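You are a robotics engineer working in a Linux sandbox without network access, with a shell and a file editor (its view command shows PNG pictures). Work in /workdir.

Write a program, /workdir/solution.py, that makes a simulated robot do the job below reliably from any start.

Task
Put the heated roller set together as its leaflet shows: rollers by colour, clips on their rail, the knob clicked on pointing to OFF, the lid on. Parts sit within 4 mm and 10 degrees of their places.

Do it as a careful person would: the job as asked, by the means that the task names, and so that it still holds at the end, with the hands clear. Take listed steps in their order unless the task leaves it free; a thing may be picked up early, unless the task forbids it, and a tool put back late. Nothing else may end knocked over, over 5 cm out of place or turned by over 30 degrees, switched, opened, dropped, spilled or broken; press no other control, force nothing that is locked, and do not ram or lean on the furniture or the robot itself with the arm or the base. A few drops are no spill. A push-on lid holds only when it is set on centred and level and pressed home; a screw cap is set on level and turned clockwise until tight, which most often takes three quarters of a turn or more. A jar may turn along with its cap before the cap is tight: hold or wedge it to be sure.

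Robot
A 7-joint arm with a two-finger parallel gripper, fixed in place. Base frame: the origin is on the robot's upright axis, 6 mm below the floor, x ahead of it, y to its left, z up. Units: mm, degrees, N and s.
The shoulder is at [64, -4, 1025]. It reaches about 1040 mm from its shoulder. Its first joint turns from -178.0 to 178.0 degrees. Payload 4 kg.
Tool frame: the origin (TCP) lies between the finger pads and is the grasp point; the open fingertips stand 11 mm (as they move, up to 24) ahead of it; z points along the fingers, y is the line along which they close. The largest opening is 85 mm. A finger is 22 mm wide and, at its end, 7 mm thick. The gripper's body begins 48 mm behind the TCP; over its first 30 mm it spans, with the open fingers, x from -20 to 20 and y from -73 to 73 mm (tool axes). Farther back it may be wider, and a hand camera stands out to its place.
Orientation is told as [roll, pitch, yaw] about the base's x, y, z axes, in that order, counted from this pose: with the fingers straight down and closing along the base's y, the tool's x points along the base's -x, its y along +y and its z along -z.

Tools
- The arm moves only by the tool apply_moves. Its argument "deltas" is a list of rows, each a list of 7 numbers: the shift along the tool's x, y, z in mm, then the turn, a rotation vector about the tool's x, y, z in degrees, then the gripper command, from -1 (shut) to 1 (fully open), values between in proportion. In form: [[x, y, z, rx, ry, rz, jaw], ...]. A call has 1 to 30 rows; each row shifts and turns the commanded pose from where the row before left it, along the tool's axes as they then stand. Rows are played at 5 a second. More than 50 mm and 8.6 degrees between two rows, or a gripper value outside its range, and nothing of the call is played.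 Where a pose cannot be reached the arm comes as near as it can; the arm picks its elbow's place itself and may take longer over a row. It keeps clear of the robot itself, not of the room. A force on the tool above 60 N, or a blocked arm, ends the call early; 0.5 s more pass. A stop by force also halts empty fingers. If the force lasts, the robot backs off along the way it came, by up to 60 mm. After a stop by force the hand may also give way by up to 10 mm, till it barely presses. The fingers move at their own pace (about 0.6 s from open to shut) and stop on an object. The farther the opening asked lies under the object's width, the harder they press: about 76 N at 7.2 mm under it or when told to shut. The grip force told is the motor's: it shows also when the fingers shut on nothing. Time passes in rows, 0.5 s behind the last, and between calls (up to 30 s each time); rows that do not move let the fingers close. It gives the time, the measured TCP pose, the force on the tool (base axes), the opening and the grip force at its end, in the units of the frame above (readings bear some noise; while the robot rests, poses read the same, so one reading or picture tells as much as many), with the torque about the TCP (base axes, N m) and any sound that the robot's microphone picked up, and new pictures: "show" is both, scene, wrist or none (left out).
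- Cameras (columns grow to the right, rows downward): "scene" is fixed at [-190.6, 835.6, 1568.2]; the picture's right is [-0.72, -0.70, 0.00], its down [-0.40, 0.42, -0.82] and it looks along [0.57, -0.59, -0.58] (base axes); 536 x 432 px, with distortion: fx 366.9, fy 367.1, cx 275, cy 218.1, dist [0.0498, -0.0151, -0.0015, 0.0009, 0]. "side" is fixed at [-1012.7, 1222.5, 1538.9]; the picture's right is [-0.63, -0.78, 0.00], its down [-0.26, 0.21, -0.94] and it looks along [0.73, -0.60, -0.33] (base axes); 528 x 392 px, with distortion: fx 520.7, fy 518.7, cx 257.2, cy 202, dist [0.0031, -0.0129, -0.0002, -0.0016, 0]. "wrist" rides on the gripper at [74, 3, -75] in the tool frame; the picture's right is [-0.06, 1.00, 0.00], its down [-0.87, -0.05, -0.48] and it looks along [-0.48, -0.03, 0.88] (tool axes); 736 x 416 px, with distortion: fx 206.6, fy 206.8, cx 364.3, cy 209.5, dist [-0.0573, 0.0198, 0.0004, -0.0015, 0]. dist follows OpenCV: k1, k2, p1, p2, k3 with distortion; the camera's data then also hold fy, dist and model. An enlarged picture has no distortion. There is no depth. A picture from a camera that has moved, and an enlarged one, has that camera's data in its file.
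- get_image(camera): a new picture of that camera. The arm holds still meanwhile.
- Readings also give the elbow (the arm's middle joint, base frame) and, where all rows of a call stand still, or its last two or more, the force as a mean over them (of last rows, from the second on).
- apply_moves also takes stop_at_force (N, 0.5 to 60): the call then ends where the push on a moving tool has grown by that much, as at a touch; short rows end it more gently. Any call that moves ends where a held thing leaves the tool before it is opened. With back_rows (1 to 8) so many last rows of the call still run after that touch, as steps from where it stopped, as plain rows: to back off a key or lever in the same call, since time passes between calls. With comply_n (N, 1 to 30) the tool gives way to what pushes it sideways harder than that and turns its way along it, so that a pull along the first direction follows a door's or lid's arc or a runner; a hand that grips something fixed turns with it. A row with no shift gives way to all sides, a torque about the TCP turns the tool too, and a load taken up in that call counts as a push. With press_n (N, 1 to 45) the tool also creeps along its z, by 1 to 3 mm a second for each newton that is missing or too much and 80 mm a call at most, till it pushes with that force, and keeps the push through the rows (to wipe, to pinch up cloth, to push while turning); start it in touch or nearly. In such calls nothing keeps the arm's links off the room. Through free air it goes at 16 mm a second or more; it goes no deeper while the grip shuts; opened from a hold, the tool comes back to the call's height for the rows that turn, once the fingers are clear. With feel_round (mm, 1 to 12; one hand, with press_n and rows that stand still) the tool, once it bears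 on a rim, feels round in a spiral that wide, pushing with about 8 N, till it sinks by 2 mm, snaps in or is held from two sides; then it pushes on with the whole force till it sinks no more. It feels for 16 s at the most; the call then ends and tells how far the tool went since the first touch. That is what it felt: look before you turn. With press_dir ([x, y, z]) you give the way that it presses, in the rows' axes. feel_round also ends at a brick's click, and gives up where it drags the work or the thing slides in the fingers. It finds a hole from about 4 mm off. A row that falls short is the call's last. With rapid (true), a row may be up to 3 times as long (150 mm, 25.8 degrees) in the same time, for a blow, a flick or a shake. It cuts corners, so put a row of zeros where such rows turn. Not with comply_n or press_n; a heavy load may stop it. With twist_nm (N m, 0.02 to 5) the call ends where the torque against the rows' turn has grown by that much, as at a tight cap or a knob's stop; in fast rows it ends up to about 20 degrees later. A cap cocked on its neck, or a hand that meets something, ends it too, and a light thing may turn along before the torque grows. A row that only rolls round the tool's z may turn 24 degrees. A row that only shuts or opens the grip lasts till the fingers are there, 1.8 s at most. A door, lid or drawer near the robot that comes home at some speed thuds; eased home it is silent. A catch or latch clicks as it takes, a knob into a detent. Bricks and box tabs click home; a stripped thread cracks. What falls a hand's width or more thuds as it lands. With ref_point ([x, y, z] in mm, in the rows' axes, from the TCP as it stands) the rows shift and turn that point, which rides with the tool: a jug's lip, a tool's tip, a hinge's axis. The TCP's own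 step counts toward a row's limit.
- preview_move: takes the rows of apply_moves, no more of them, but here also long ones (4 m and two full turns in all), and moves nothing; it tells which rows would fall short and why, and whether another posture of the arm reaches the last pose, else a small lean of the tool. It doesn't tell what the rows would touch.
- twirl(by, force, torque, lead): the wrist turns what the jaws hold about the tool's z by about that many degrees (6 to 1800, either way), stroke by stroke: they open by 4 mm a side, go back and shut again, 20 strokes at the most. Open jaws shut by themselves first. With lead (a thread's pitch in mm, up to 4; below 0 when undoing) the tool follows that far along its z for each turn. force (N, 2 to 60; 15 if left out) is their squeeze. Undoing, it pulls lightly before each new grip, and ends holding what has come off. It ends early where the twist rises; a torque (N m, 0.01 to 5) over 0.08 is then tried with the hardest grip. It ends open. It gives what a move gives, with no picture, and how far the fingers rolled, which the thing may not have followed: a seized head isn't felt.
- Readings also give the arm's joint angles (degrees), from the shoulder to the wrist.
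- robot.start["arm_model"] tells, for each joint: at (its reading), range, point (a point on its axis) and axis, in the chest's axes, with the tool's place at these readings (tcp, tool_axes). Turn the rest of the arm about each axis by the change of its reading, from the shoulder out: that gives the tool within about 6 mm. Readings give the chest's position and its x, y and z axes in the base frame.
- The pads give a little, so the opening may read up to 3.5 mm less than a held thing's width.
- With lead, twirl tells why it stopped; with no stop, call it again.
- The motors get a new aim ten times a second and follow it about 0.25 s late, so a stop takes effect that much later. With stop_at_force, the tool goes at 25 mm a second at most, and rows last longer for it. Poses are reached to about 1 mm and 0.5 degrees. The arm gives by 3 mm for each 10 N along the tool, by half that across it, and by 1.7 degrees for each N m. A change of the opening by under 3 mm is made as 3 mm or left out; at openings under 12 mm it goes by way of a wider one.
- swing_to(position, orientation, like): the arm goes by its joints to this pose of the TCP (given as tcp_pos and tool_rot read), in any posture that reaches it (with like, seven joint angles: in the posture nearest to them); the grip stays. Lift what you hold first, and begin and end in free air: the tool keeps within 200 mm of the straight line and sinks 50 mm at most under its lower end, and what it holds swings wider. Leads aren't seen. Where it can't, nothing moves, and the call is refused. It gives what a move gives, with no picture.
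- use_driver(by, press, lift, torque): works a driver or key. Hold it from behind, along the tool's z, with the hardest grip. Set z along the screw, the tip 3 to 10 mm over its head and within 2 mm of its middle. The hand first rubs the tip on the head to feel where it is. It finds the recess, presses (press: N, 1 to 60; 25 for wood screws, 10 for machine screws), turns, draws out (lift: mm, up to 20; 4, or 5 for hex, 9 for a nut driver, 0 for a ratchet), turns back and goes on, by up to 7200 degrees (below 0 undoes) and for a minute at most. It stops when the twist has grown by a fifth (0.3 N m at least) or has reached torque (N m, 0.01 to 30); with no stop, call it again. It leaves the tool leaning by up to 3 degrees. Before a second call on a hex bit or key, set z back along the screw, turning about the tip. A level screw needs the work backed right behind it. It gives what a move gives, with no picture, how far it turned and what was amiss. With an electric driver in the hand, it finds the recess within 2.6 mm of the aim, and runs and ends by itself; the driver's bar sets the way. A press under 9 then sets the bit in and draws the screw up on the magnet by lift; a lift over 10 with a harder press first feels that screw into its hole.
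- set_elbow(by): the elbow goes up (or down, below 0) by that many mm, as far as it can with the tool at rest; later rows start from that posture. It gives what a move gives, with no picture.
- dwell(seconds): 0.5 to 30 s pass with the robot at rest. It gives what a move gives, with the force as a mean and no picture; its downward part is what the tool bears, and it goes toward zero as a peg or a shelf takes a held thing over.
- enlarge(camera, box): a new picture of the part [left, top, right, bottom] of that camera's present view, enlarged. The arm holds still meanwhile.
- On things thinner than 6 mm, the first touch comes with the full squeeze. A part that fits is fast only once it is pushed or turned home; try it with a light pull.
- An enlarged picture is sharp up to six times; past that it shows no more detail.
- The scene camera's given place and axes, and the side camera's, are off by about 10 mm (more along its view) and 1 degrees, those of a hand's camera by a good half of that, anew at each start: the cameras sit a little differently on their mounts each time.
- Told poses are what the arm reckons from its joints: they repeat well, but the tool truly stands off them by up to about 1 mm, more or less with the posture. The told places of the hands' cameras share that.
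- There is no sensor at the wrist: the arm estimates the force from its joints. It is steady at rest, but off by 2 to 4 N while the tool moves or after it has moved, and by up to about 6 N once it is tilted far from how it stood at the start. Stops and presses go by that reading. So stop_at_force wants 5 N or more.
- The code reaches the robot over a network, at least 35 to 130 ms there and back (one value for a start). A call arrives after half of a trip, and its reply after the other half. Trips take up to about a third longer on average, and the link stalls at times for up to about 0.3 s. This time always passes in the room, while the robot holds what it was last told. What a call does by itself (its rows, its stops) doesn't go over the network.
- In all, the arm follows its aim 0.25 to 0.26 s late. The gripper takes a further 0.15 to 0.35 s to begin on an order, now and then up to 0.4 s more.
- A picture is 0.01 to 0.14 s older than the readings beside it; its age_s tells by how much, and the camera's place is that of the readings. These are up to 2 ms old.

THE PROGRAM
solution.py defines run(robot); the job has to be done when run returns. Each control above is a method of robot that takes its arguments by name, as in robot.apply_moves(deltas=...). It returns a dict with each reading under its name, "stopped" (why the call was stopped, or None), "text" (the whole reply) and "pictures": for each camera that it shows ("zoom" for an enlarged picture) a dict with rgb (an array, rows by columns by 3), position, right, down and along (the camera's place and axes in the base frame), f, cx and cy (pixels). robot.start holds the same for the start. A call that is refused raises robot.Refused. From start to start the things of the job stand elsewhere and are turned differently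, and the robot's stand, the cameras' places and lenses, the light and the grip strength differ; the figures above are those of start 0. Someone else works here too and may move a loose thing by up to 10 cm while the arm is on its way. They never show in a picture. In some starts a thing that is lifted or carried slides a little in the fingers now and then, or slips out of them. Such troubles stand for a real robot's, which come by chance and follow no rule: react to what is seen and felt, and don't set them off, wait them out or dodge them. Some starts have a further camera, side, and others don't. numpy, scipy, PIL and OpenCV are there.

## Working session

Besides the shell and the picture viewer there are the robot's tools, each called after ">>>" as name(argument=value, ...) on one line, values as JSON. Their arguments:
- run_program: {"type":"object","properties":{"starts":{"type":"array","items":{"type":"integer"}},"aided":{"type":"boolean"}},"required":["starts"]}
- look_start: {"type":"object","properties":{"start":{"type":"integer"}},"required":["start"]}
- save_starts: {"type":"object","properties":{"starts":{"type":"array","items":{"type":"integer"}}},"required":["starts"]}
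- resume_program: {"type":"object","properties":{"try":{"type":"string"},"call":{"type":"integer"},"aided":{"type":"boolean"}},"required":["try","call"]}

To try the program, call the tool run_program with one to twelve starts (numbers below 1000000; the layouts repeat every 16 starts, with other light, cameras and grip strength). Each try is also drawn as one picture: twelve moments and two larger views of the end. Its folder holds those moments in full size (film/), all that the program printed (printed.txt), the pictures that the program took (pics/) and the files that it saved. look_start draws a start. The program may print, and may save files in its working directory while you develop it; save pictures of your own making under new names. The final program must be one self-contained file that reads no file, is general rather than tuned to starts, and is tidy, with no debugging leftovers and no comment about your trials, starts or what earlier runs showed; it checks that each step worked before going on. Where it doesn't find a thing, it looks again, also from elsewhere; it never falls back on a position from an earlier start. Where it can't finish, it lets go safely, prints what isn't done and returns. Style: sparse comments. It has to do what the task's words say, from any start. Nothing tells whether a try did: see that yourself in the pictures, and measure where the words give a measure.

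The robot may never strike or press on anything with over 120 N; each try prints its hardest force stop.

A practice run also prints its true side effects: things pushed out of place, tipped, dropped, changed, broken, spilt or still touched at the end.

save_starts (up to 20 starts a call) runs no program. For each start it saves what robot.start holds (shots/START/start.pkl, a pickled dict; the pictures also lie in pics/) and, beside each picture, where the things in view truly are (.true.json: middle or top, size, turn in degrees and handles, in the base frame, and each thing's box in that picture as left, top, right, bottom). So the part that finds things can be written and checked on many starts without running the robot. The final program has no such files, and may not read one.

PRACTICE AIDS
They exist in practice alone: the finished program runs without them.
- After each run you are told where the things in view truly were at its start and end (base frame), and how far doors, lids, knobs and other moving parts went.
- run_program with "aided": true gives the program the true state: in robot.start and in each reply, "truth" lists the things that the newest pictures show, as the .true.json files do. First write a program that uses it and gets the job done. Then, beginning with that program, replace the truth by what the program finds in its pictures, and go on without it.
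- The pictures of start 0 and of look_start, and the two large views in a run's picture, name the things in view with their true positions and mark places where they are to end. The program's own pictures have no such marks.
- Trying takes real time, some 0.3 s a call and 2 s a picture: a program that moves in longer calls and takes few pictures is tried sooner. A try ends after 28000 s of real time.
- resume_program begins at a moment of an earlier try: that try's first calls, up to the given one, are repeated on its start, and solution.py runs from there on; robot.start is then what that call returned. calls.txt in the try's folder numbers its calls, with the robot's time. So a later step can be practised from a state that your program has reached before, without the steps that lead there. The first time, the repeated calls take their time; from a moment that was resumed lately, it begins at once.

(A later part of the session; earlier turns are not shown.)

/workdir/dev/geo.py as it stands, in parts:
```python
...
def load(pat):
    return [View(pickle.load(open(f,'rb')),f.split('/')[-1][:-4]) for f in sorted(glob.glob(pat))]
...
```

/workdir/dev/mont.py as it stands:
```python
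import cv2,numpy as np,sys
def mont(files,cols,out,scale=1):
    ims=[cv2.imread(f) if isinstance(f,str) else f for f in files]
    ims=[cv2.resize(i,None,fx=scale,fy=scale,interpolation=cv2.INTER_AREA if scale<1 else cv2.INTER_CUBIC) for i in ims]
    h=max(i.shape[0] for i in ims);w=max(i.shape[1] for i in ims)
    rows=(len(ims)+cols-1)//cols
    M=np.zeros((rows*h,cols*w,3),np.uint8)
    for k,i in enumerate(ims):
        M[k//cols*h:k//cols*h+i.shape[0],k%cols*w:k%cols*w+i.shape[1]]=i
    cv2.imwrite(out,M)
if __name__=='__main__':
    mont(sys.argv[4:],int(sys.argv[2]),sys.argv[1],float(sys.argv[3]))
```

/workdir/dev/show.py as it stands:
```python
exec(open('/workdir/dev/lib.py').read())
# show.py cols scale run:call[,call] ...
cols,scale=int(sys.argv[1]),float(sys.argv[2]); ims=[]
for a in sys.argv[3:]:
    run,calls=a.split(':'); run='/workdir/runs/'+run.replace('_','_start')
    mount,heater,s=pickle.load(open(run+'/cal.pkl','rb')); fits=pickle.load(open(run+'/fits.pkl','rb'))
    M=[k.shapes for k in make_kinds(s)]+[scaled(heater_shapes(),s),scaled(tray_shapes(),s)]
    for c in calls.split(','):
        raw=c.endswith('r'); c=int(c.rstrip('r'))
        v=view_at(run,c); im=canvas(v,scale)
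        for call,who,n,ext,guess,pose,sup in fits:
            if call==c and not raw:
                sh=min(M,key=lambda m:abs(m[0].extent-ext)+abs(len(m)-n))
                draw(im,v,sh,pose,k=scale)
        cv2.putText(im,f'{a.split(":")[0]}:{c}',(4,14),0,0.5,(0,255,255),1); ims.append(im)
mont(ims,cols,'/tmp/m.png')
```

```bash
cd /workdir && for s in 1 2 3 6; do echo == $s; awk '/found clip/{f=1} f' runs/008_start$s/notes.txt | awk '/CHECK teal/{buf=""} {buf=buf"\n"$0} END{print buf}' | grep -E 'in hand|inserted|CHECK|TROUBLE|SLID|!|gripped' | cut -c1-190; done
```

```text
== 1
[191] gripped <-0.1 -0.5 -0.7 | -0.0 0.0 0.0> -0.20 21.10 [24.9, 42.7, -3.9, 116.2, 7.5, 21.4, -16.7]
[194] in hand <-0.3 -0.1 0.0 | 0.0 -0.5 -0.9> 0.43 foot <0.1 0.6 -0.0 | 0.5 -0.0 0.9>
[196] inserted True gap -0.41 <0.2 -0.4 0.4 | -0.1 -0.1 0.1> [-1.5, 0.0, 1.1]
[199] CHECK clip <0.5 0.6 -0.0 | -0.0 0.0 -0.7> 0.59
[205] gripped <-0.4 -0.4 -0.6 | 0.2 -0.1 0.0> -0.20 21.10 [30.8, 41.1, -4.9, 120.3, 9.3, 19.1, -19.0]
[208] in hand <-0.5 0.2 -0.0 | 0.0 -0.6 -0.5> 0.41 foot <-0.2 0.8 -0.0 | 0.6 -0.0 0.5>
[210] inserted True gap 0.25 <0.6 -0.3 -0.2 | 0.1 -0.0 -0.0> [-0.8, 0.3, 1.2]
[213] CHECK clip <0.0 0.1 -0.0 | -0.5 0.1 -0.3> 0.68
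[219] gripped <0.1 -0.0 0.0 | -0.1 -0.0 0.2> -0.20 21.10 [24.2, 44.2, -6.6, 110.2, 10.6, 26.3, -9.8]
[222] in hand <-0.1 -0.3 0.0 | 0.0 -0.4 -0.1> 0.46 foot <0.3 0.3 -0.0 | 0.4 -0.0 0.1>
[224] inserted True gap -0.60 <0.2 -0.4 0.6 | -0.1 -0.1 0.2> [-1.4, -0.2, -0.3]
[227] CHECK clip <0.3 0.5 -0.0 | -0.2 -0.0 -1.3> 0.64
[233] gripped <0.5 0.3 -0.3 | 0.0 -0.1 0.2> -0.20 20.80 [36.2, 42.0, -5.8, 117.1, 10.5, 21.5, -21.6]
[236] in hand <0.6 -0.2 0.0 | 0.0 -0.6 -0.1> 0.48 foot <0.2 -0.3 -0.0 | 0.6 -0.0 0.1>
[238] inserted True gap 0.63 <1.0 0.5 -0.6 | 0.1 -0.1 -0.1> [-1.6, -0.5, 3.2]
[241] CHECK clip <1.3 0.0 -0.1 | -0.4 0.0 0.4> 0.57
[247] gripped <-0.6 -0.2 -0.1 | -0.1 -0.0 0.1> -0.20 20.60 [28.2, 43.3, -9.2, 114.0, 16.0, 23.9, -8.4]
[250] in hand <0.6 -0.4 -0.0 | 0.0 -1.0 0.1> 0.52 foot <0.4 -0.0 -0.0 | 1.0 -0.0 -0.1>
[252] inserted True gap 1.47 <0.3 -0.0 -1.5 | -0.1 -0.1 0.2> [-3.6, -0.3, 6.6]
[256] CHECK clip <1.0 -0.4 -0.0 | -0.2 0.1 -0.9> 0.67
[262] gripped <0.1 -0.4 -0.0 | 0.0 -0.1 0.2> -0.20 20.80 [36.3, 43.8, -5.1, 111.5, 8.2, 25.1, -28.2]
[265] SLID 0.50 0.60
[265] in hand <-1.1 -0.3 1.7 | -0.1 -14.2 -0.8> 0.60 foot <0.2 9.2 -0.7 | 14.2 0.1 0.8>
[267] inserted True gap 0.36 <2.8 -0.3 0.3 | 0.2 0.6 -0.1> [-0.4, 1.8, 1.0]
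[270] CHECK clip <0.3 -0.6 0.0 | 0.1 -0.0 3.6> 0.12
[272] CHECK clip <-0.6 1.0 -0.0 | -0.0 0.0 0.1> 0.26
[274] CHECK clip <-0.5 -0.3 0.0 | -0.0 0.0 0.9> 0.37
[274] TROUBLE the clip is not seen on its seat <354.4 327.6 867.6 | -78.0 -146.7 -10.5> 19.90
[282] TROUBLE no clip could be found <471.2 208.6 1041.5 | -157.0 -71.9 -20.6> 19.90
[290] TROUBLE no clip could be found <471.3 208.5 1042.1 | -156.9 -71.6 -20.4> 19.90
== 2
[190] gripped <-0.1 -0.2 -0.3 | -0.1 0.0 -0.0> 0.10 48.70 [24.0, 44.3, -8.0, 127.8, 34.6, 10.0, -26.0]
[193] in hand <0.1 -0.9 0.0 | -0.0 -0.4 0.6> 0.52 foot <0.9 0.2 -0.0 | 0.4 0.0 -0.6>
[195] inserted True gap 0.01 <-0.1 -0.4 -0.0 | 0.1 -0.1 0.2> [2.1, -0.8, 3.5]
[198] CHECK clip <0.6 -0.3 -0.0 | 0.1 -0.0 0.3> 0.55
[204] gripped <0.3 -0.2 -0.3 | -0.1 0.4 0.1> 0.10 54.10 [34.9, 46.3, -13.1, 115.8, 28.3, 20.6, -37.2]
[207] in hand <0.5 -0.5 0.0 | 0.0 -0.5 -0.2> 0.48 foot <0.5 -0.2 -0.0 | 0.5 -0.0 0.2>
[209] inserted True gap -0.93 <-0.1 -0.1 0.9 | -0.1 0.1 -0.2> [1.4, -0.9, 0.7]
[212] CHECK clip <0.6 0.3 -0.0 | -0.2 -0.0 0.7> 0.62
[218] gripped <-0.4 -0.0 -0.2 | 0.0 -0.0 0.1> 0.10 48.60 [22.3, 45.8, -14.6, 119.2, 33.8, 18.9, -26.2]
[221] in hand <0.3 -1.0 -0.0 | -0.0 -0.5 -0.4> 0.51 foot <1.0 0.0 -0.0 | 0.5 0.0 0.4>
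[223] inserted True gap 0.36 <0.6 0.3 -0.4 | -0.0 -0.3 -0.2> [-0.2, -1.7, 4.6]
[226] CHECK clip <0.1 -0.5 -0.1 | -0.4 -0.0 0.4> 0.37
[228] CHECK clip <1.4 -0.1 -0.0 | -0.0 0.0 -0.3> 0.94
[234] gripped <0.1 0.3 -0.2 | -0.0 -0.1 -0.2> 0.10 54.00 [27.9, 46.5, -15.0, 116.2, 31.4, 21.2, -33.7]
[237] SLID 0.36 0.48
[237] in hand <-8.0 0.1 12.3 | 0.1 -11.8 0.5> 0.48 foot <-0.0 15.0 -11.6 | 11.8 -0.1 -0.5>
[239] inserted True gap -0.84 <-0.2 -0.5 0.8 | -0.2 -0.1 0.4> [2.6, -1.4, -0.4]
[242] CHECK clip <0.6 -0.1 -0.0 | -0.3 -0.0 -0.1> 0.28
[244] CHECK clip <0.1 0.7 -0.0 | -0.0 -0.0 -5.3> 0.21
[246] CHECK clip <1.9 0.8 0.0 | -0.0 0.0 0.1> 0.25
[246] TROUBLE the clip is not seen on its seat <279.4 364.0 845.1 | -64.2 -152.7 -8.9> 20.10
[252] gripped <-0.4 0.2 0.5 | -0.0 -0.2 -0.1> 0.10 48.20 [36.3, 44.2, -11.2, 125.2, 34.5, 13.6, -46.4]
[255] in hand <-0.1 -0.8 0.0 | -0.0 0.5 -0.7> 0.50 foot <0.8 -0.2 0.0 | -0.5 0.0 0.7>
[257] inserted True gap 1.00 <0.1 0.1 -1.0 | -0.2 0.2 -0.1> [1.7, -1.6, 4.7]
[260] CHECK clip <0.9 -0.2 0.0 | -0.1 0.1 0.4> 0.63
[266] gripped <0.0 0.6 -0.3 | 0.2 0.0 -0.0> 0.10 54.10 [29.4, 44.3, -12.9, 124.4, 36.7, 14.8, -40.6]
[269] in hand <-0.1 0.5 0.0 | -0.0 -0.5 -0.1> 0.41 foot <-0.5 0.4 -0.0 | 0.5 0.0 0.1>
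[271] inserted True gap -0.60 <0.4 0.3 0.6 | -0.0 -0.3 -0.0> [1.2, -1.5, 2.6]
[274] CHECK clip <-0.2 0.3 -0.0 | -0.4 0.0 0.5> 0.57
[282] TROUBLE no clip could be found <418.1 224.3 1021.7 | -153.8 -77.3 -20.7> 20.10
[290] TROUBLE no clip could be found <418.7 224.6 1020.9 | -153.8 -77.3 -20.3> 20.10
[298] TROUBLE no clip could be found <418.3 224.7 1021.6 | -153.9 -77.7 -20.2> 20.10
== 3
[191] gripped <0.6 -0.0 -0.0 | 0.0 -0.0 -0.2> 0.01 56.20 [29.0, 47.0, -7.8, 102.6, 11.1, 31.2, -3.1]
[194] in hand <-0.7 1.1 0.0 | 0.0 -0.5 -1.1> 0.53 foot <-1.1 1.0 -0.0 | 0.5 -0.0 1.1>
[196] inserted True gap -0.02 <0.4 0.4 0.0 | 0.0 -0.4 0.0> [-3.1, -0.1, 5.0]
[199] CHECK clip <0.4 0.7 -0.0 | -0.0 -0.0 -1.0> 0.60
[205] gripped <0.5 0.2 -0.3 | 0.1 0.1 -0.2> 0.01 55.30 [22.7, 47.7, -10.2, 99.8, 13.6, 33.6, 6.9]
[208] SLID 0.47 0.55
[208] in hand <-2.6 0.2 3.9 | -0.2 -13.9 -1.2> 0.55 foot <-0.4 10.6 -2.8 | 13.9 0.2 1.2>
[210] inserted True gap -0.16 <2.5 -0.4 0.8 | -0.1 0.3 -0.2> [0.7, 3.7, 0.8]
[213] CHECK clip <-0.2 -0.6 -0.0 | -0.2 -0.0 -0.0> 0.21
[215] CHECK clip <0.1 1.0 -0.0 | 0.1 -0.0 -0.7> 0.38
[217] CHECK clip <-0.7 0.8 -0.0 | 0.1 0.0 0.7> 0.40
[217] TROUBLE the clip is not seen on its seat <293.0 424.3 871.2 | -61.2 -154.2 -8.1> 20.50
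[223] gripped <0.4 -0.0 0.2 | -0.2 0.0 -0.2> 0.01 55.40 [35.5, 48.2, -12.6, 99.9, 17.3, 33.8, -6.2]
[226] in hand <-0.5 -0.0 -0.0 | 0.0 -0.0 -0.8> 0.49 foot <0.0 0.5 0.0 | 0.0 -0.0 0.8>
[228]   ! apply_moves [258.0, 462.6, 809.3] [-2.2, -0.9, 0.8] 16.50 ["stopped in row 3: the force on the tool changed by as much as was asked; the commanded pose now lies on the row's line, 
[228] inserted False gap 31.85 <2.8 -1.7 -31.9 | 0.2 0.7 -0.2> [-2.2, -0.9, 0.8]
[230] in hand <0.1 0.4 -0.0 | 0.0 0.3 -1.2> 0.51 foot <-0.4 -0.3 0.0 | -0.3 0.0 1.2>
[232]   ! apply_moves [256.6, 459.6, 783.5] [0.8, 0.7, 2.7] 16.50 ["stopped in row 6: the force on the tool changed by as much as was asked; the commanded pose now lies on the row's line, as
[232] inserted False gap 6.11 <-0.0 -0.3 -6.1 | -0.1 0.1 -0.0> [0.8, 0.7, 2.7]
[234] in hand <-0.4 -0.1 0.0 | -0.0 -0.3 1.7> 0.59 foot <0.1 0.6 0.0 | 0.3 -0.0 -1.7>
[236]   ! apply_moves [257.9, 461.2, 793.0] [-2.2, 1.9, 0.6] 16.50 ["stopped in row 5: the force on the tool changed by as much as was asked; the commanded pose now lies on the row's line, a
[236] inserted False gap 15.62 <0.6 -0.5 -15.6 | -0.1 -0.1 0.2> [-2.2, 1.9, 0.6]
[238] in hand <-0.1 -0.3 0.0 | 0.0 -0.2 0.4> 0.62 foot <0.3 0.2 0.0 | 0.2 -0.0 -0.4>
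[240] inserted True gap 3.63 <1.1 -1.0 -3.6 | -0.1 0.1 0.1> [-3.0, -1.4, 11.5]
[240] TROUBLE the clip would not go onto its seat <256.3 460.0 781.0 | -164.4 -73.0 -0.6> 16.50
[241]   ! apply_moves [405.6, 329.3, 761.8] [-0.4, 1.4, 1.3] 16.50 ['heard: thud']
[242]   ! apply_moves [405.6, 329.2, 737.1] [-1.1, 0.9, 0.9] 16.50 ["stopped in row 7: the force on the tool changed by as much as was asked; the commanded pose now lies on the row's line, a
[251] gripped <-0.2 0.4 -0.5 | -0.1 -0.1 0.3> 0.01 55.40 [27.5, 43.7, -7.2, 111.0, 11.6, 26.1, -8.4]
[254] in hand <-0.3 -0.7 -0.0 | 0.0 -0.2 -1.0> 0.49 foot <0.7 0.4 0.0 | 0.2 -0.0 1.0>
[256] inserted True gap 0.12 <-0.4 -0.0 -0.1 | -0.1 -0.2 -0.3> [-2.9, 2.1, 3.1]
[259] CHECK clip <1.2 -0.6 -0.1 | -0.2 0.0 -0.8> 0.68
[265] gripped <-0.2 0.1 -0.3 | 0.1 0.1 0.2> 0.01 58.20 [19.4, 45.0, -9.9, 108.1, 14.7, 28.1, 4.6]
[268] in hand <0.1 -0.2 0.0 | 0.0 -0.6 -1.0> 0.48 foot <0.2 0.3 -0.0 | 0.6 -0.0 1.0>
[270] inserted True gap -0.14 <-0.1 0.3 0.1 | -0.1 0.2 0.1> [-2.7, -0.5, 4.1]
[273] CHECK clip <0.9 0.2 0.1 | 0.2 0.0 -0.6> 0.57
[279] gripped <0.3 -0.5 0.3 | -0.4 0.0 0.1> 0.01 57.60 [36.2, 48.0, -11.6, 100.1, 16.3, 33.6, -5.4]
[282] in hand <0.3 -0.9 0.0 | 0.0 -0.0 -0.1> 0.56 foot <0.9 -0.2 -0.0 | 0.0 -0.0 0.1>
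[284] inserted True gap -0.18 <-0.0 -0.4 0.2 | -0.1 -0.0 -0.0> [-2.7, 1.6, 2.9]
[287] CHECK clip <1.2 -0.4 -0.1 | -0.2 0.1 -0.3> 0.62
[293] gripped <-0.1 -0.5 -0.6 | -0.2 0.1 0.1> 0.01 54.90 [32.8, 43.5, -12.6, 113.6, 21.2, 24.9, -0.6]
[296] SLID 0.40 0.57
[296] in hand <2.2 0.6 -2.5 | -0.1 -14.4 -0.5> 0.57 foot <-0.7 6.1 3.6 | 14.4 0.1 0.5>
[298]   ! apply_moves [321.0, 392.3, 794.0] [-3.6, 1.2, 1.3] 16.50 ["stopped in row 4: the force on the tool changed by as much as was asked; the commanded pose now lies on the row's line, a
[298] inserted False gap 19.39 <5.1 -0.6 -18.7 | -0.2 -0.2 -0.1> [-3.6, 1.2, 1.3]
[300] SLID 0.34 0.50
[300] in hand <10.9 -0.7 10.3 | -0.1 -12.0 -0.7> 0.50 foot <0.5 -6.8 -6.9 | 12.0 0.1 0.7>
[302]   ! apply_moves [310.2, 379.1, 783.6] [-2.5, 3.9, 0.8] 16.50 ["stopped in row 6: the force on the tool changed by as much as was asked; the commanded pose now lies on the row's line, a
[302] inserted False gap 5.87 <3.9 -0.4 -4.6 | 0.2 0.7 -0.4> [-2.5, 3.9, 0.8]
[304] SLID 0.38 0.57
[304] in hand <-3.6 0.3 3.9 | 0.0 -5.5 0.3> 0.57 foot <-0.2 4.9 -6.5 | 5.5 -0.2 -0.2>
[306]   ! apply_moves [309.5, 378.5, 788.8] [-2.1, 2.2, 0.4] 16.50 ["stopped in row 6: the force on the tool changed by as much as was asked; the commanded pose now lies on the row's line, a
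[306] inserted False gap 6.81 <3.7 -0.2 -5.7 | -0.2 0.2 0.2> [-2.1, 2.2, 0.4]
[308] in hand <-0.6 0.2 -0.0 | -0.0 0.3 0.2> 0.46 foot <-0.2 0.3 -0.2 | -0.3 -0.1 -0.2>
[310]   ! apply_moves [308.1, 376.9, 788.3] [-3.8, 0.3, 0.5] 16.50 ["stopped in row 6: the force on the tool changed by as much as was asked; the commanded pose now lies on the row's line, a
[310] inserted False gap 5.97 <3.0 -0.1 -5.1 | -0.2 0.1 0.2> [-3.8, 0.3, 0.5]
[310] TROUBLE the clip would not go onto its seat <308.1 376.9 788.3 | -148.6 -64.5 -42.1> 16.50
[312]   ! apply_moves [366.3, 273.1, 737.0] [-3.0, 1.0, 1.7] 16.50 ["stopped in row 8: the force on the tool changed by as much as was asked; the commanded pose now lies on the row's line, a
[321] gripped <0.0 -0.2 -0.1 | -0.0 -0.2 -0.2> 0.01 55.80 [29.0, 44.6, -18.2, 113.1, 29.0, 26.9, -7.0]
[324] in hand <0.1 -0.1 -0.0 | -0.0 -0.4 0.2> 0.50 foot <0.1 0.1 0.0 | 0.4 0.0 -0.2>
[326] inserted True gap -0.42 <0.3 -0.3 0.4 | -0.1 -0.1 -0.0> [-1.3, 1.2, 4.3]
[329] CHECK clip <0.5 0.2 -0.1 | -0.2 -0.0 0.3> 0.72
[337] TROUBLE no clip could be found <495.0 267.0 1045.4 | -153.9 -77.1 -20.3> 20.50
[345] TROUBLE no clip could be found <495.3 266.6 1045.1 | -153.8 -77.0 -20.2> 20.50
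[353] TROUBLE no clip could be found <495.6 266.7 1045.2 | -153.6 -77.0 -20.2> 20.50
== 6
[190] gripped <0.2 -0.3 -0.0 | 0.1 -0.2 -0.0> -0.18 36.30 [56.1, 43.7, 15.3, 93.1, -14.9, 45.4, 14.0]
[193] in hand <-0.7 0.5 0.0 | 0.0 -0.2 -0.1> 0.53 foot <-0.5 0.9 -0.0 | 0.2 -0.0 0.1>
[195] inserted True gap -0.67 <-0.2 0.2 0.7 | 0.2 -0.2 -0.2> [-1.1, 0.6, -0.2]
[198] CHECK clip <-0.0 0.8 -0.0 | -0.0 -0.1 -0.2> 0.66
[204] gripped <0.2 -0.3 -0.1 | -0.0 -0.0 0.1> -0.18 41.00 [52.5, 39.4, 17.4, 102.7, -17.0, 40.4, 21.9]
[207] in hand <-1.0 -0.7 -0.0 | 0.0 0.2 -0.3> 0.55 foot <0.7 0.9 0.0 | -0.2 -0.0 0.3>
[209]   ! apply_moves [205.9, 544.8, 858.8] [-1.8, -0.8, -1.9] 17.90 ["stopped in row 6: the force on the tool changed by as much as was asked; the commanded pose now lies on the row's line,
[209] inserted False gap 15.52 <0.7 -0.7 -15.5 | -0.2 0.1 -0.1> [-1.8, -0.8, -1.9]
[211] in hand <-0.2 -0.5 -0.0 | 0.0 -0.1 0.2> 0.56 foot <0.5 0.2 0.0 | 0.1 -0.0 -0.2>
[213]   ! apply_moves [206.6, 544.8, 858.6] [-3.8, 2.7, 0.1] 17.90 ["stopped in row 7: the force on the tool changed by as much as was asked; the commanded pose now lies on the row's line, a
[213] inserted False gap 15.38 <1.0 -0.6 -15.4 | -0.2 -0.0 0.1> [-3.8, 2.7, 0.1]
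[215] SLID 0.53 0.64
[215] in hand <6.3 0.1 -6.3 | -0.0 -5.4 -0.0> 0.64 foot <-0.1 -2.7 6.6 | 5.4 0.0 0.0>
[217] inserted True gap 4.26 <0.7 0.1 -4.2 | 0.1 0.1 -0.0> [-2.9, -4.5, 10.2]
[219] in hand <0.5 0.3 0.0 | 0.0 -0.0 0.3> 0.62 foot <-0.4 -0.5 0.0 | 0.0 -0.0 -0.3>
[221] inserted True gap 4.48 <2.9 -0.3 -4.2 | 0.2 0.3 0.3> [0.7, 2.4, 8.8]
[221] TROUBLE the clip would not go onto its seat <202.1 538.6 840.6 | -158.3 -79.5 -7.6> 17.90
[233] gripped <0.2 0.4 0.2 | 0.0 -0.1 0.2> -0.18 40.90 [51.4, 39.2, 15.8, 102.3, -15.2, 40.7, 20.6]
[236] in hand <-0.4 -0.6 0.0 | -0.0 -0.5 0.0> 0.57 foot <0.6 0.7 -0.0 | 0.5 0.0 -0.0>
[238] inserted True gap -0.15 <0.2 0.1 0.1 | -0.0 0.0 0.1> [-3.9, -2.1, 0.8]
[241] CHECK clip <0.9 0.2 -0.2 | -0.4 -0.0 -0.1> 0.78
[247] gripped <0.1 0.7 -0.4 | -0.2 0.2 0.0> -0.18 37.10 [58.7, 40.5, 15.7, 99.6, -15.0, 41.8, 14.4]
[250] SLID 0.56 0.65
[250] in hand <-0.9 -1.2 1.9 | -0.1 -13.9 -0.7> 0.65 foot <1.0 10.3 -0.7 | 13.9 0.1 0.7>
[252] inserted True gap 0.52 <3.1 0.3 0.2 | -0.3 0.6 -0.0> [-1.2, 1.5, 2.7]
[255] CHECK clip <0.4 -0.9 -0.0 | -0.2 0.0 0.5> 0.25
[257] CHECK clip <-0.1 1.2 -0.0 | 0.0 0.0 1.0> 0.40
[259] CHECK clip <0.9 1.0 0.0 | -0.0 -0.0 0.4> 0.36
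[259] TROUBLE the clip is not seen on its seat <267.0 490.9 934.2 | -54.5 -156.6 -7.1> 21.30
[265] gripped <0.4 -0.2 -0.5 | -0.2 0.1 -0.0> -0.18 36.90 [42.9, 38.5, 11.8, 103.3, -11.4, 39.2, 36.1]
[268] in hand <0.6 -0.4 0.0 | -0.0 -0.8 -1.0> 0.59 foot <0.3 -0.1 -0.0 | 0.8 0.0 1.0>
[270] inserted True gap 1.16 <0.4 0.1 -1.2 | 0.2 0.1 0.0> [-0.2, 0.3, 6.3]
[274] CHECK clip <0.4 -0.6 -0.0 | -0.2 -0.1 -1.0> 0.44
[276] CHECK clip <0.3 -0.5 -0.0 | -0.1 -0.0 -0.6> 0.90
[282] gripped <0.1 0.1 0.3 | 0.2 -0.2 0.2> -0.18 35.70 [50.1, 42.3, 15.5, 95.3, -15.1, 44.7, 20.4]
[285] in hand <-0.2 -0.3 -0.0 | 0.0 0.5 -0.1> 0.55 foot <0.3 -0.1 0.0 | -0.5 -0.0 0.1>
[287] inserted True gap 0.89 <0.5 0.4 -0.9 | 0.1 -0.1 0.2> [-2.9, 1.9, 3.7]
[290] CHECK clip <1.0 -0.6 -0.0 | -0.1 -0.1 -0.2> 0.67
[296] gripped <0.1 0.1 0.4 | -0.0 0.1 -0.2> -0.18 40.50 [47.1, 44.3, 16.9, 91.0, -16.1, 47.0, 24.4]
[299] in hand <-0.5 -0.7 0.0 | 0.0 -0.4 0.4> 0.56 foot <0.7 0.8 0.0 | 0.4 -0.0 -0.4>
[301] inserted True gap -0.59 <-0.2 0.3 0.6 | -0.1 -0.1 -0.2> [-2.5, -0.5, 1.7]
[304] CHECK clip <1.0 0.4 -0.1 | -0.4 -0.0 1.0> 0.78
[312] TROUBLE no clip could be found <495.2 338.6 1106.8 | -149.7 -84.5 -19.7> 21.30
[320] TROUBLE no clip could be found <496.0 337.5 1107.2 | -149.2 -84.4 -19.6> 21.30
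[328] TROUBLE no clip could be found <495.8 337.5 1107.1 | -149.5 -84.2 -19.3> 21.30
```

```bash
cd /workdir && python3 dev/show.py 2 1.3 008_1:250r,265r 008_3:208r,296r 008_6:207r,250r && echo ok
```

```text
ok
```

View /tmp/m.png

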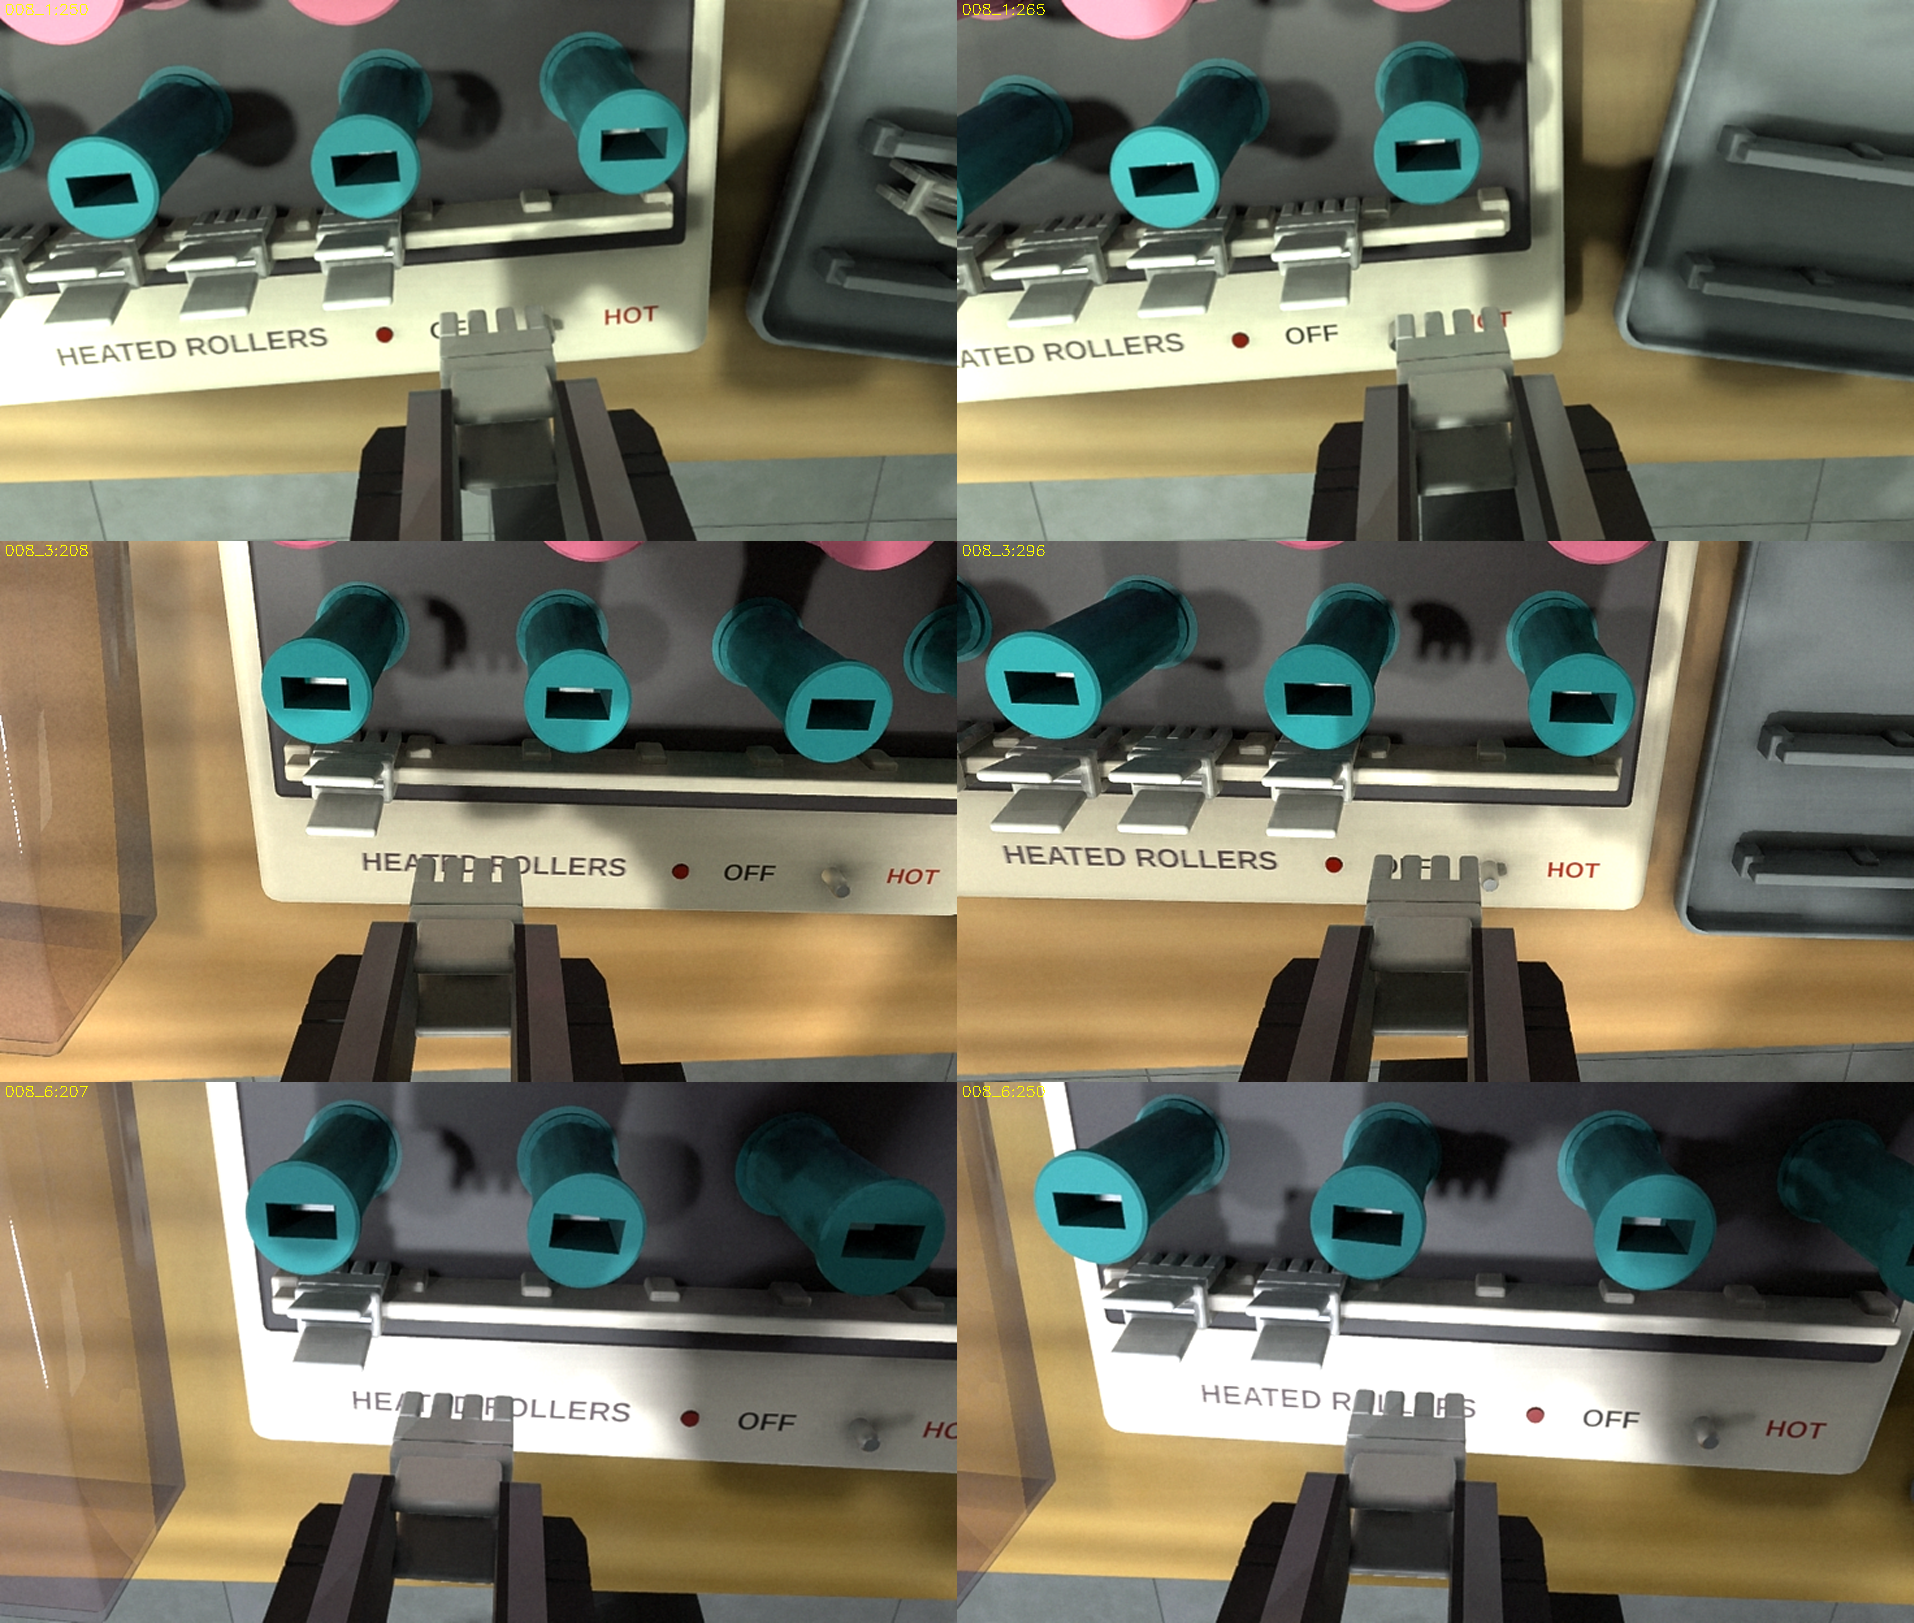

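```bash
cd /workdir && cat > /tmp/a.py <<'E'
exec(open('/workdir/dev/lib.py').read())
start,log=pickle.load(open('/workdir/runs/008_start5/log.pkl','rb'))
log=[l for l in log if isinstance(l[2],dict)]
for i,(n,k,r) in enumerate(log):
    if i+1 in (110,):
        print(json.dumps(r['truth'])[:1800])
E
python3 /tmp/a.py; grep -E 'in hand|inserted|TROUBLE|SLID|!|gripped' runs/008_start5/notes.txt | cut -c1-150 | sed -n 1,100p
```

```text
[{"name": "roller heater", "centre": [364.0, 441.0, 733.0], "size": [232.0, 215.0, 86.0], "yaw": -24.0, "tilt": 0, "foot_top_z": [690.0, 775.0]}, {"name": "large hair roller", "centre": [465.0, 477.0, 760.0], "size": [33.0, 33.0, 55.0], "yaw": -24.0, "tilt": 0, "foot_top_z": [732.0, 787.0]}, {"name": "large hair roller", "centre": [323.0, 539.0, 760.0], "size": [33.0, 33.0, 55.0], "yaw": 158.0, "tilt": 0, "foot_top_z": [732.0, 787.0]}, {"name": "large hair roller", "centre": [370.0, 519.0, 760.0], "size": [33.0, 33.0, 55.0], "yaw": -23.0, "tilt": 0, "foot_top_z": [732.0, 787.0]}, {"name": "large hair roller", "centre": [417.0, 497.0, 760.0], "size": [33.0, 33.0, 55.0], "yaw": -24.0, "tilt": 0, "foot_top_z": [732.0, 787.0]}, {"name": "medium hair roller", "centre": [469.0, 283.0, 721.0], "size": [27.0, 27.0, 55.0], "yaw": 110.0, "tilt": 0, "foot_top_z": [694.0, 749.0]}, {"name": "medium hair roller", "centre": [397.0, 453.0, 828.0], "size": [27.0, 27.0, 55.0], "yaw": 156.0, "tilt": 1, "foot_top_z": [800.0, 856.0]}, {"name": "medium hair roller", "centre": [303.0, 495.0, 760.0], "size": [27.0, 27.0, 55.0], "yaw": 156.0, "tilt": 0, "foot_top_z": [732.0, 787.0]}, {"name": "medium hair roller", "centre": [350.0, 475.0, 760.0], "size": [27.0, 27.0, 55.0], "yaw": -26.0, "tilt": 0, "foot_top_z": [732.0, 787.0]}, {"name": "small hair roller", "centre":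 [640.0, 368.0, 721.0], "size": [21.0, 21.0, 55.0], "yaw": 108.0, "tilt": 0, "foot_top_z": [694.0, 749.0]}, {"name": "small hair roller", "centre": [527.0, 278.0, 721.0], "size": [21.0, 21.0, 55.0], "yaw": 135.0, "tilt": 0, "foot_top_z": [694.0, 749.0]}, {"name": "small hair roller", "centre": [500.0, 334.0, 721.0], "size": [21.0, 21.0, 55.0], "yaw": 38.0, "tilt": 0, "foot_top_z": [694.0, 749.0]}, {"name": "small hair roller", "cen
[22] gripped <0.5 0.4 -0.6 | -0.2 -0.0 0.1> 0.10 26.60 [23.2, 57.7, 3.0, 68.3, -3.0, 54.2, -44.6]
[26] in hand <-0.3 0.9 0.0 | 0.0 0.3 1.5> 0.61 foot <0.1 0.8 -0.0 | -0.0 0.3 -1.5>
[28] inserted True gap -0.74 <-0.5 0.4 0.7 | -0.3 0.2 -0.1> [0.8, 3.4, -0.3]
[37] gripped <-0.0 -0.6 0.3 | -0.1 -0.1 0.1> 0.10 26.60 [23.7, 59.8, -6.7, 64.2, 7.1, 56.5, -10.9]
[40] in hand <-0.3 1.1 0.0 | -0.0 0.4 -0.0> 0.84 foot <0.0 -1.1 -0.0 | -0.0 -0.4 0.0>
[42] inserted True gap -0.83 <-0.4 -0.4 0.8 | -0.0 -0.2 -0.2> [0.4, 0.6, 1.7]
[51] gripped <-0.4 0.3 -0.1 | 0.2 0.0 0.2> -1.50 17.50 [35.6, 59.8, -9.6, 64.5, 9.7, 56.4, -35.3]
[54] in hand <-0.2 1.2 -0.0 | 0.0 0.0 -1.8> 0.69 foot <-0.5 -1.1 0.0 | 0.0 -0.0 1.8>
[56] inserted True gap -0.62 <-0.0 -0.0 0.6 | 0.0 0.1 -0.2> [-0.8, 0.1, 2.5]
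[65] gripped <0.4 -0.0 -0.4 | 0.1 0.1 -0.1> -1.10 17.50 [25.0, 65.7, -27.8, 56.3, 28.1, 63.8, 49.5]
[68] in hand <-0.4 1.4 -0.0 | 0.0 0.2 0.5> 0.73 foot <0.2 -1.4 -0.0 | 0.1 -0.2 -0.5>
[70] inserted True gap -1.02 <-0.5 -0.1 1.0 | 0.1 0.2 0.1> [-0.4, 0.9, 0.1]
[79] gripped <-0.0 -0.6 0.4 | -0.0 -0.0 0.0> -0.67 22.60 [20.0, 61.0, -27.3, 67.8, 28.4, 57.4, 36.4]
[82] SLID 0.73 0.89
[82] in hand <-1.4 1.2 1.7 | 0.1 0.9 -0.5> 0.89 foot <0.3 -1.2 -1.7 | 0.7 -0.6 0.5>
[84] inserted True gap -0.57 <-1.0 0.3 0.6 | 0.2 -0.3 -0.3> [-4.5, -3.5, 1.7]
[93] gripped <0.4 -0.3 0.4 | 0.1 0.1 -0.3> -0.67 22.80 [25.2, 53.9, -1.8, 77.8, 1.9, 48.2, -54.1]
[96] SLID 0.53 0.73
[96] in hand <-1.6 0.7 1.3 | 0.1 1.7 -1.1> 0.73 foot <-0.2 0.7 -1.3 | -1.3 1.2 1.1>
[98] inserted True gap 0.08 <-1.9 0.2 -0.0 | -0.0 0.1 -0.3> [-4.0, -0.6, 4.9]
[107] gripped <0.6 0.2 -0.2 | -0.1 0.1 0.0> 0.13 26.90 [34.2, 63.6, 5.2, 55.5, 6.3, 55.9, -64.8]
[110] in hand <-0.5 1.1 0.0 | 0.1 -0.5 5.4> 0.63 foot <-0.4 0.8 -0.1 | 0.8 -0.9 -5.3>
[112]   ! apply_moves [396.4, 451.2, 830.5] [-0.2, 0.9, -0.5] 26.80 ["stopped in row 6: the force on the tool changed by as much as was asked; the com
[112] inserted False gap 35.59 <6.8 0.6 -34.9 | 0.0 0.4 0.1> [-0.2, 0.9, -0.5]
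[114] in hand <0.4 -0.0 0.0 | 0.0 -0.2 -0.5> 0.64 foot <0.0 -0.2 0.1 | 0.2 0.2 0.4>
[116] inserted True gap -0.55 <-0.6 -0.1 0.4 | -0.3 0.4 0.2> [0.1, -0.3, 2.8]
[127] gripped <0.7 0.8 0.2 | -0.2 -0.2 0.1> -0.27 26.40 [34.4, 46.6, 0.0, 95.8, -0.1, 37.8, -59.9]
[130] SLID 0.29 0.47
[130] in hand <-3.3 0.5 1.0 | 0.1 3.1 -1.8> 0.47 foot <0.4 1.0 -1.0 | -2.2 2.1 1.8>
[132]   ! apply_moves [447.5, 433.4, 814.8] [-1.4, 0.6, 0.5] 26.40 ["stopped in row 10: the force on the tool changed by as much as was asked; the com
[132] inserted False gap 19.27 <-2.3 0.3 -19.2 | -0.1 -0.2 -0.2> [-1.4, 0.6, 0.5]
[134] in hand <0.7 0.5 0.0 | 0.0 -0.5 -0.4> 0.54 foot <-0.5 0.1 -0.0 | 0.3 -0.4 0.4>
[136] inserted True gap 1.08 <-2.2 -0.1 -1.0 | -0.2 -0.2 -0.2> [-5.2, -3.0, 7.3]
[146] gripped <-0.4 -0.2 -0.3 | -0.1 -0.0 0.2> -0.35 26.70 [24.7, 54.0, -22.2, 82.8, 24.5, 47.9, 27.6]
[149] SLID 0.43 0.58
[149] in hand <-4.1 0.7 3.7 | 0.2 3.1 -2.8> 0.58 foot <-0.9 -1.6 -3.6 | 2.3 -2.1 2.8>
[151]   ! apply_moves [289.4, 459.4, 818.4] [-2.1, -0.5, 0.1] 20.40 ["stopped in row 9: the force on the tool changed by as much as was asked; the com
[151] inserted False gap 19.53 <-3.1 0.2 -19.4 | -0.1 -0.2 -0.4> [-2.1, -0.5, 0.1]
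[153] SLID 0.62 0.70
[153] in hand <1.1 0.2 -0.6 | 0.0 -2.4 -0.6> 0.70 foot <-0.5 -0.7 0.7 | -1.6 1.8 0.6>
[155]   ! apply_moves [288.8, 459.2, 818.4] [-4.0, -1.8, 0.0] 20.40 ["stopped in row 10: the force on the tool changed by as much as was asked; the co
[155] inserted False gap 20.06 <-1.8 0.5 -20.0 | -0.1 -0.3 -0.5> [-4.0, -1.8, 0.0]
[157] SLID 0.72 0.83
[157] in hand <0.7 0.4 -0.6 | 0.0 -1.7 0.8> 0.83 foot <-0.4 -0.8 0.7 | -1.1 1.3 -0.8>
[159]   ! apply_moves [287.5, 459.0, 803.3] [-3.3, -1.3, -0.5] 20.40 ["stopped in row 12: the force on the tool changed by as much as was asked; the c
[159] inserted False gap 5.59 <-2.8 1.2 -5.6 | 0.2 0.2 -0.1> [-3.3, -1.3, -0.5]
[161] in hand <0.2 -0.5 0.0 | 0.0 -0.8 0.1> 0.81 foot <-0.7 0.1 -0.0 | -0.5 0.6 -0.1>
[163] inserted True gap 0.03 <-1.4 -0.8 -0.1 | 0.2 0.1 -0.1> [-4.5, -0.1, 4.3]
[172] gripped <-0.2 0.6 -0.5 | -0.1 -0.1 0.1> -0.75 27.30 [29.2, 50.6, -2.5, 85.7, 2.9, 43.9, -32.7]
[175] in hand <-0.3 1.3 -0.0 | -0.0 0.2 0.3> 0.77 foot <-0.9 1.0 0.0 | -0.1 0.2 -0.3>
[177] inserted True gap -1.39 <-0.3 0.3 1.4 | -0.0 0.0 0.3> [-0.9, 1.1, 1.0]
[186] gripped <-0.2 0.0 -0.7 | 0.0 -0.2 0.3> 0.05 26.60 [11.5, 61.1, -19.1, 65.1, 13.4, 47.3, 30.1]
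[189] in hand <-0.3 1.0 0.0 | 0.0 -0.2 5.1> 0.61 foot <-0.1 0.4 -0.1 | -0.1 -1.0 -5.0>
[191] inserted True gap -0.96 <-0.6 -0.4 0.9 | -0.1 0.2 0.2> [-1.9, 0.9, 0.9]
[200] gripped <-0.0 0.4 -0.6 | -0.1 -0.1 -0.0> 0.05 27.00 [36.0, 60.9, 2.4, 61.5, 4.9, 48.4, -34.6]
[203] in hand <-1.6 1.0 -0.0 | 0.1 0.4 5.5> 0.55 foot <0.2 1.2 -0.3 | -0.6 -1.0 -5.4>
[205]   ! apply_moves [427.9, 394.0, 815.5] [-1.6, 0.4, -2.5] 21.20 ["stopped in row 10: the force on the tool changed by as much as was asked; the co
[205] inserted False gap 19.57 <3.0 0.4 -19.3 | -0.1 0.3 0.2> [-1.6, 0.4, -2.5]
[207] in hand <0.4 -0.0 0.2 | -0.0 -1.5 -2.1> 0.64 foot <-0.2 0.8 -0.0 | 1.6 0.1 2.1>
[209] inserted True gap -0.79 <-0.4 0.2 0.7 | -0.3 -0.1 -0.1> [-1.0, -1.8, 0.9]
[218] gripped <0.2 0.3 0.1 | -0.0 0.1 0.1> -0.15 26.90 [22.4, 47.0, -13.0, 100.7, 16.9, 34.2, 14.7]
[221] in hand <0.6 0.3 0.0 | 0.0 -0.5 -0.6> 0.63 foot <-0.3 -0.3 -0.0 | 0.5 -0.0 0.6>
[223] inserted True gap -0.14 <-0.1 0.0 0.1 | 0.2 0.1 0.1> [-0.3, 0.8, 1.0]
[232] gripped <0.5 -0.2 0.1 | 0.2 0.2 -0.1> -0.15 26.20 [18.2, 47.6, -12.5, 98.1, 15.3, 35.8, 15.9]
[235] in hand <0.2 -0.2 0.0 | 0.0 -0.4 -0.9> 0.45 foot <0.2 0.1 0.0 | 0.4 -0.0 0.9>
[237] inserted True gap 0.29 <0.4 -0.1 -0.3 | 0.0 -0.0 -0.2> [-0.8, 0.2, 4.4]
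[246] gripped <0.5 0.2 -0.1 | 0.1 0.3 -0.0> -0.15 27.00 [14.5, 50.4, -14.2, 91.1, 16.6, 40.3, 23.8]
[249] in hand <-0.2 0.6 0.0 | 0.0 -0.3 -1.6> 0.60 foot <-0.6 0.4 0.0 | 0.3 -0.0 1.6>
[251] inserted True gap -0.73 <-0.2 0.8 0.7 | -0.1 -0.1 0.1> [-2.4, -0.8, 1.9]
[260] gripped <0.0 -0.1 0.2 | -0.2 0.2 0.1> -0.15 26.50 [10.1, 46.6, -13.6, 101.8, 18.2, 33.4, 27.1]
[263] in hand <-0.2 0.0 0.0 | 0.0 -0.5 -1.1> 0.50 foot <-0.0 0.5 0.0 | 0.5 -0.0 1.1>
[265] inserted True gap -0.98 <0.1 -0.2 1.0 | 0.0 -0.3 -0.0> [-1.7, -1.4, 2.1]
[274] gripped <0.7 -0.4 0.0 | -0.1 -0.2 -0.0> 0.25 26.90 [20.3, 42.7, -9.9, 112.0, 15.4, 26.8, 7.9]
[277] in hand <-0.1 -0.0 0.0 | 0.0 -0.4 -1.9> 0.42 foot <0.0 0.4 0.0 | 0.4 -0.0 1.9>
[279] inserted True gap -0.59 <-0.2 0.2 0.6 | -0.3 -0.2 -0.3> [-0.8, 0.3, 2.0]
[289] gripped <-0.4 0.3 -0.0 | -0.2 -0.2 -0.1> 0.25 26.50 [13.1, 45.3, -16.1, 106.0, 22.5, 31.8, 26.8]
[292] in hand <-0.6 0.3 0.0 | 0.0 0.3 -1.0> 0.46 foot <-0.3 0.4 0.0 | -0.3 -0.0 1.0>
[294] inserted True gap 0.64 <0.3 0.6 -0.6 | 0.0 0.1 0.3> [-2.5, 0.6, 5.5]
[303] gripped <0.3 -0.3 -0.7 | -0.0 0.1 0.1> -0.03 45.50 [23.9, 53.2, 12.2, 88.7, -15.3, 39.7, -61.9]
[307] in hand <-0.3 1.2 0.0 | 0.0 0.1 0.5> 0.84 foot <-1.0 -0.6 -0.0 | -0.1 -0.1 -0.5>
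[309] inserted True gap 1.77 <0.6 0.8 -1.8 | 0.0 -0.0 0.0> [-1.0, 0.8, 6.2]
[310]   ! apply_moves [387.4, 335.4, 755.7] [-0.7, 1.2, 2.5] 24.80 ["stopped in row 5: the force on the tool changed by as much as was asked; the comm
[311]   ! apply_moves [387.3, 335.4, 755.7] [-0.3, 0.7, 3.1] 24.80 ["stopped in row 11: the force on the tool changed by as much as was asked; the com
[312]   ! apply_moves [386.4, 334.9, 749.5] [-1.9, 1.3, 1.8] 25.20 ['heard: snap', "stopped in row 15: the force on the tool changed by as much as was
[321] gripped <-0.7 0.6 0.6 | 0.1 0.1 -0.3> 0.12 37.40 [65.8, 58.6, -34.4, 70.0, 33.2, 61.1, 37.8]
[325] in hand <0.4 1.0 0.0 | -0.0 -0.2 0.1> 0.70 foot <0.2 -1.1 -0.0 | -0.0 0.2 -0.1>
[327] inserted True gap 0.46 <0.2 -0.7 -0.5 | -0.0 0.0 0.1> [-0.1, -0.3, 1.9]
```

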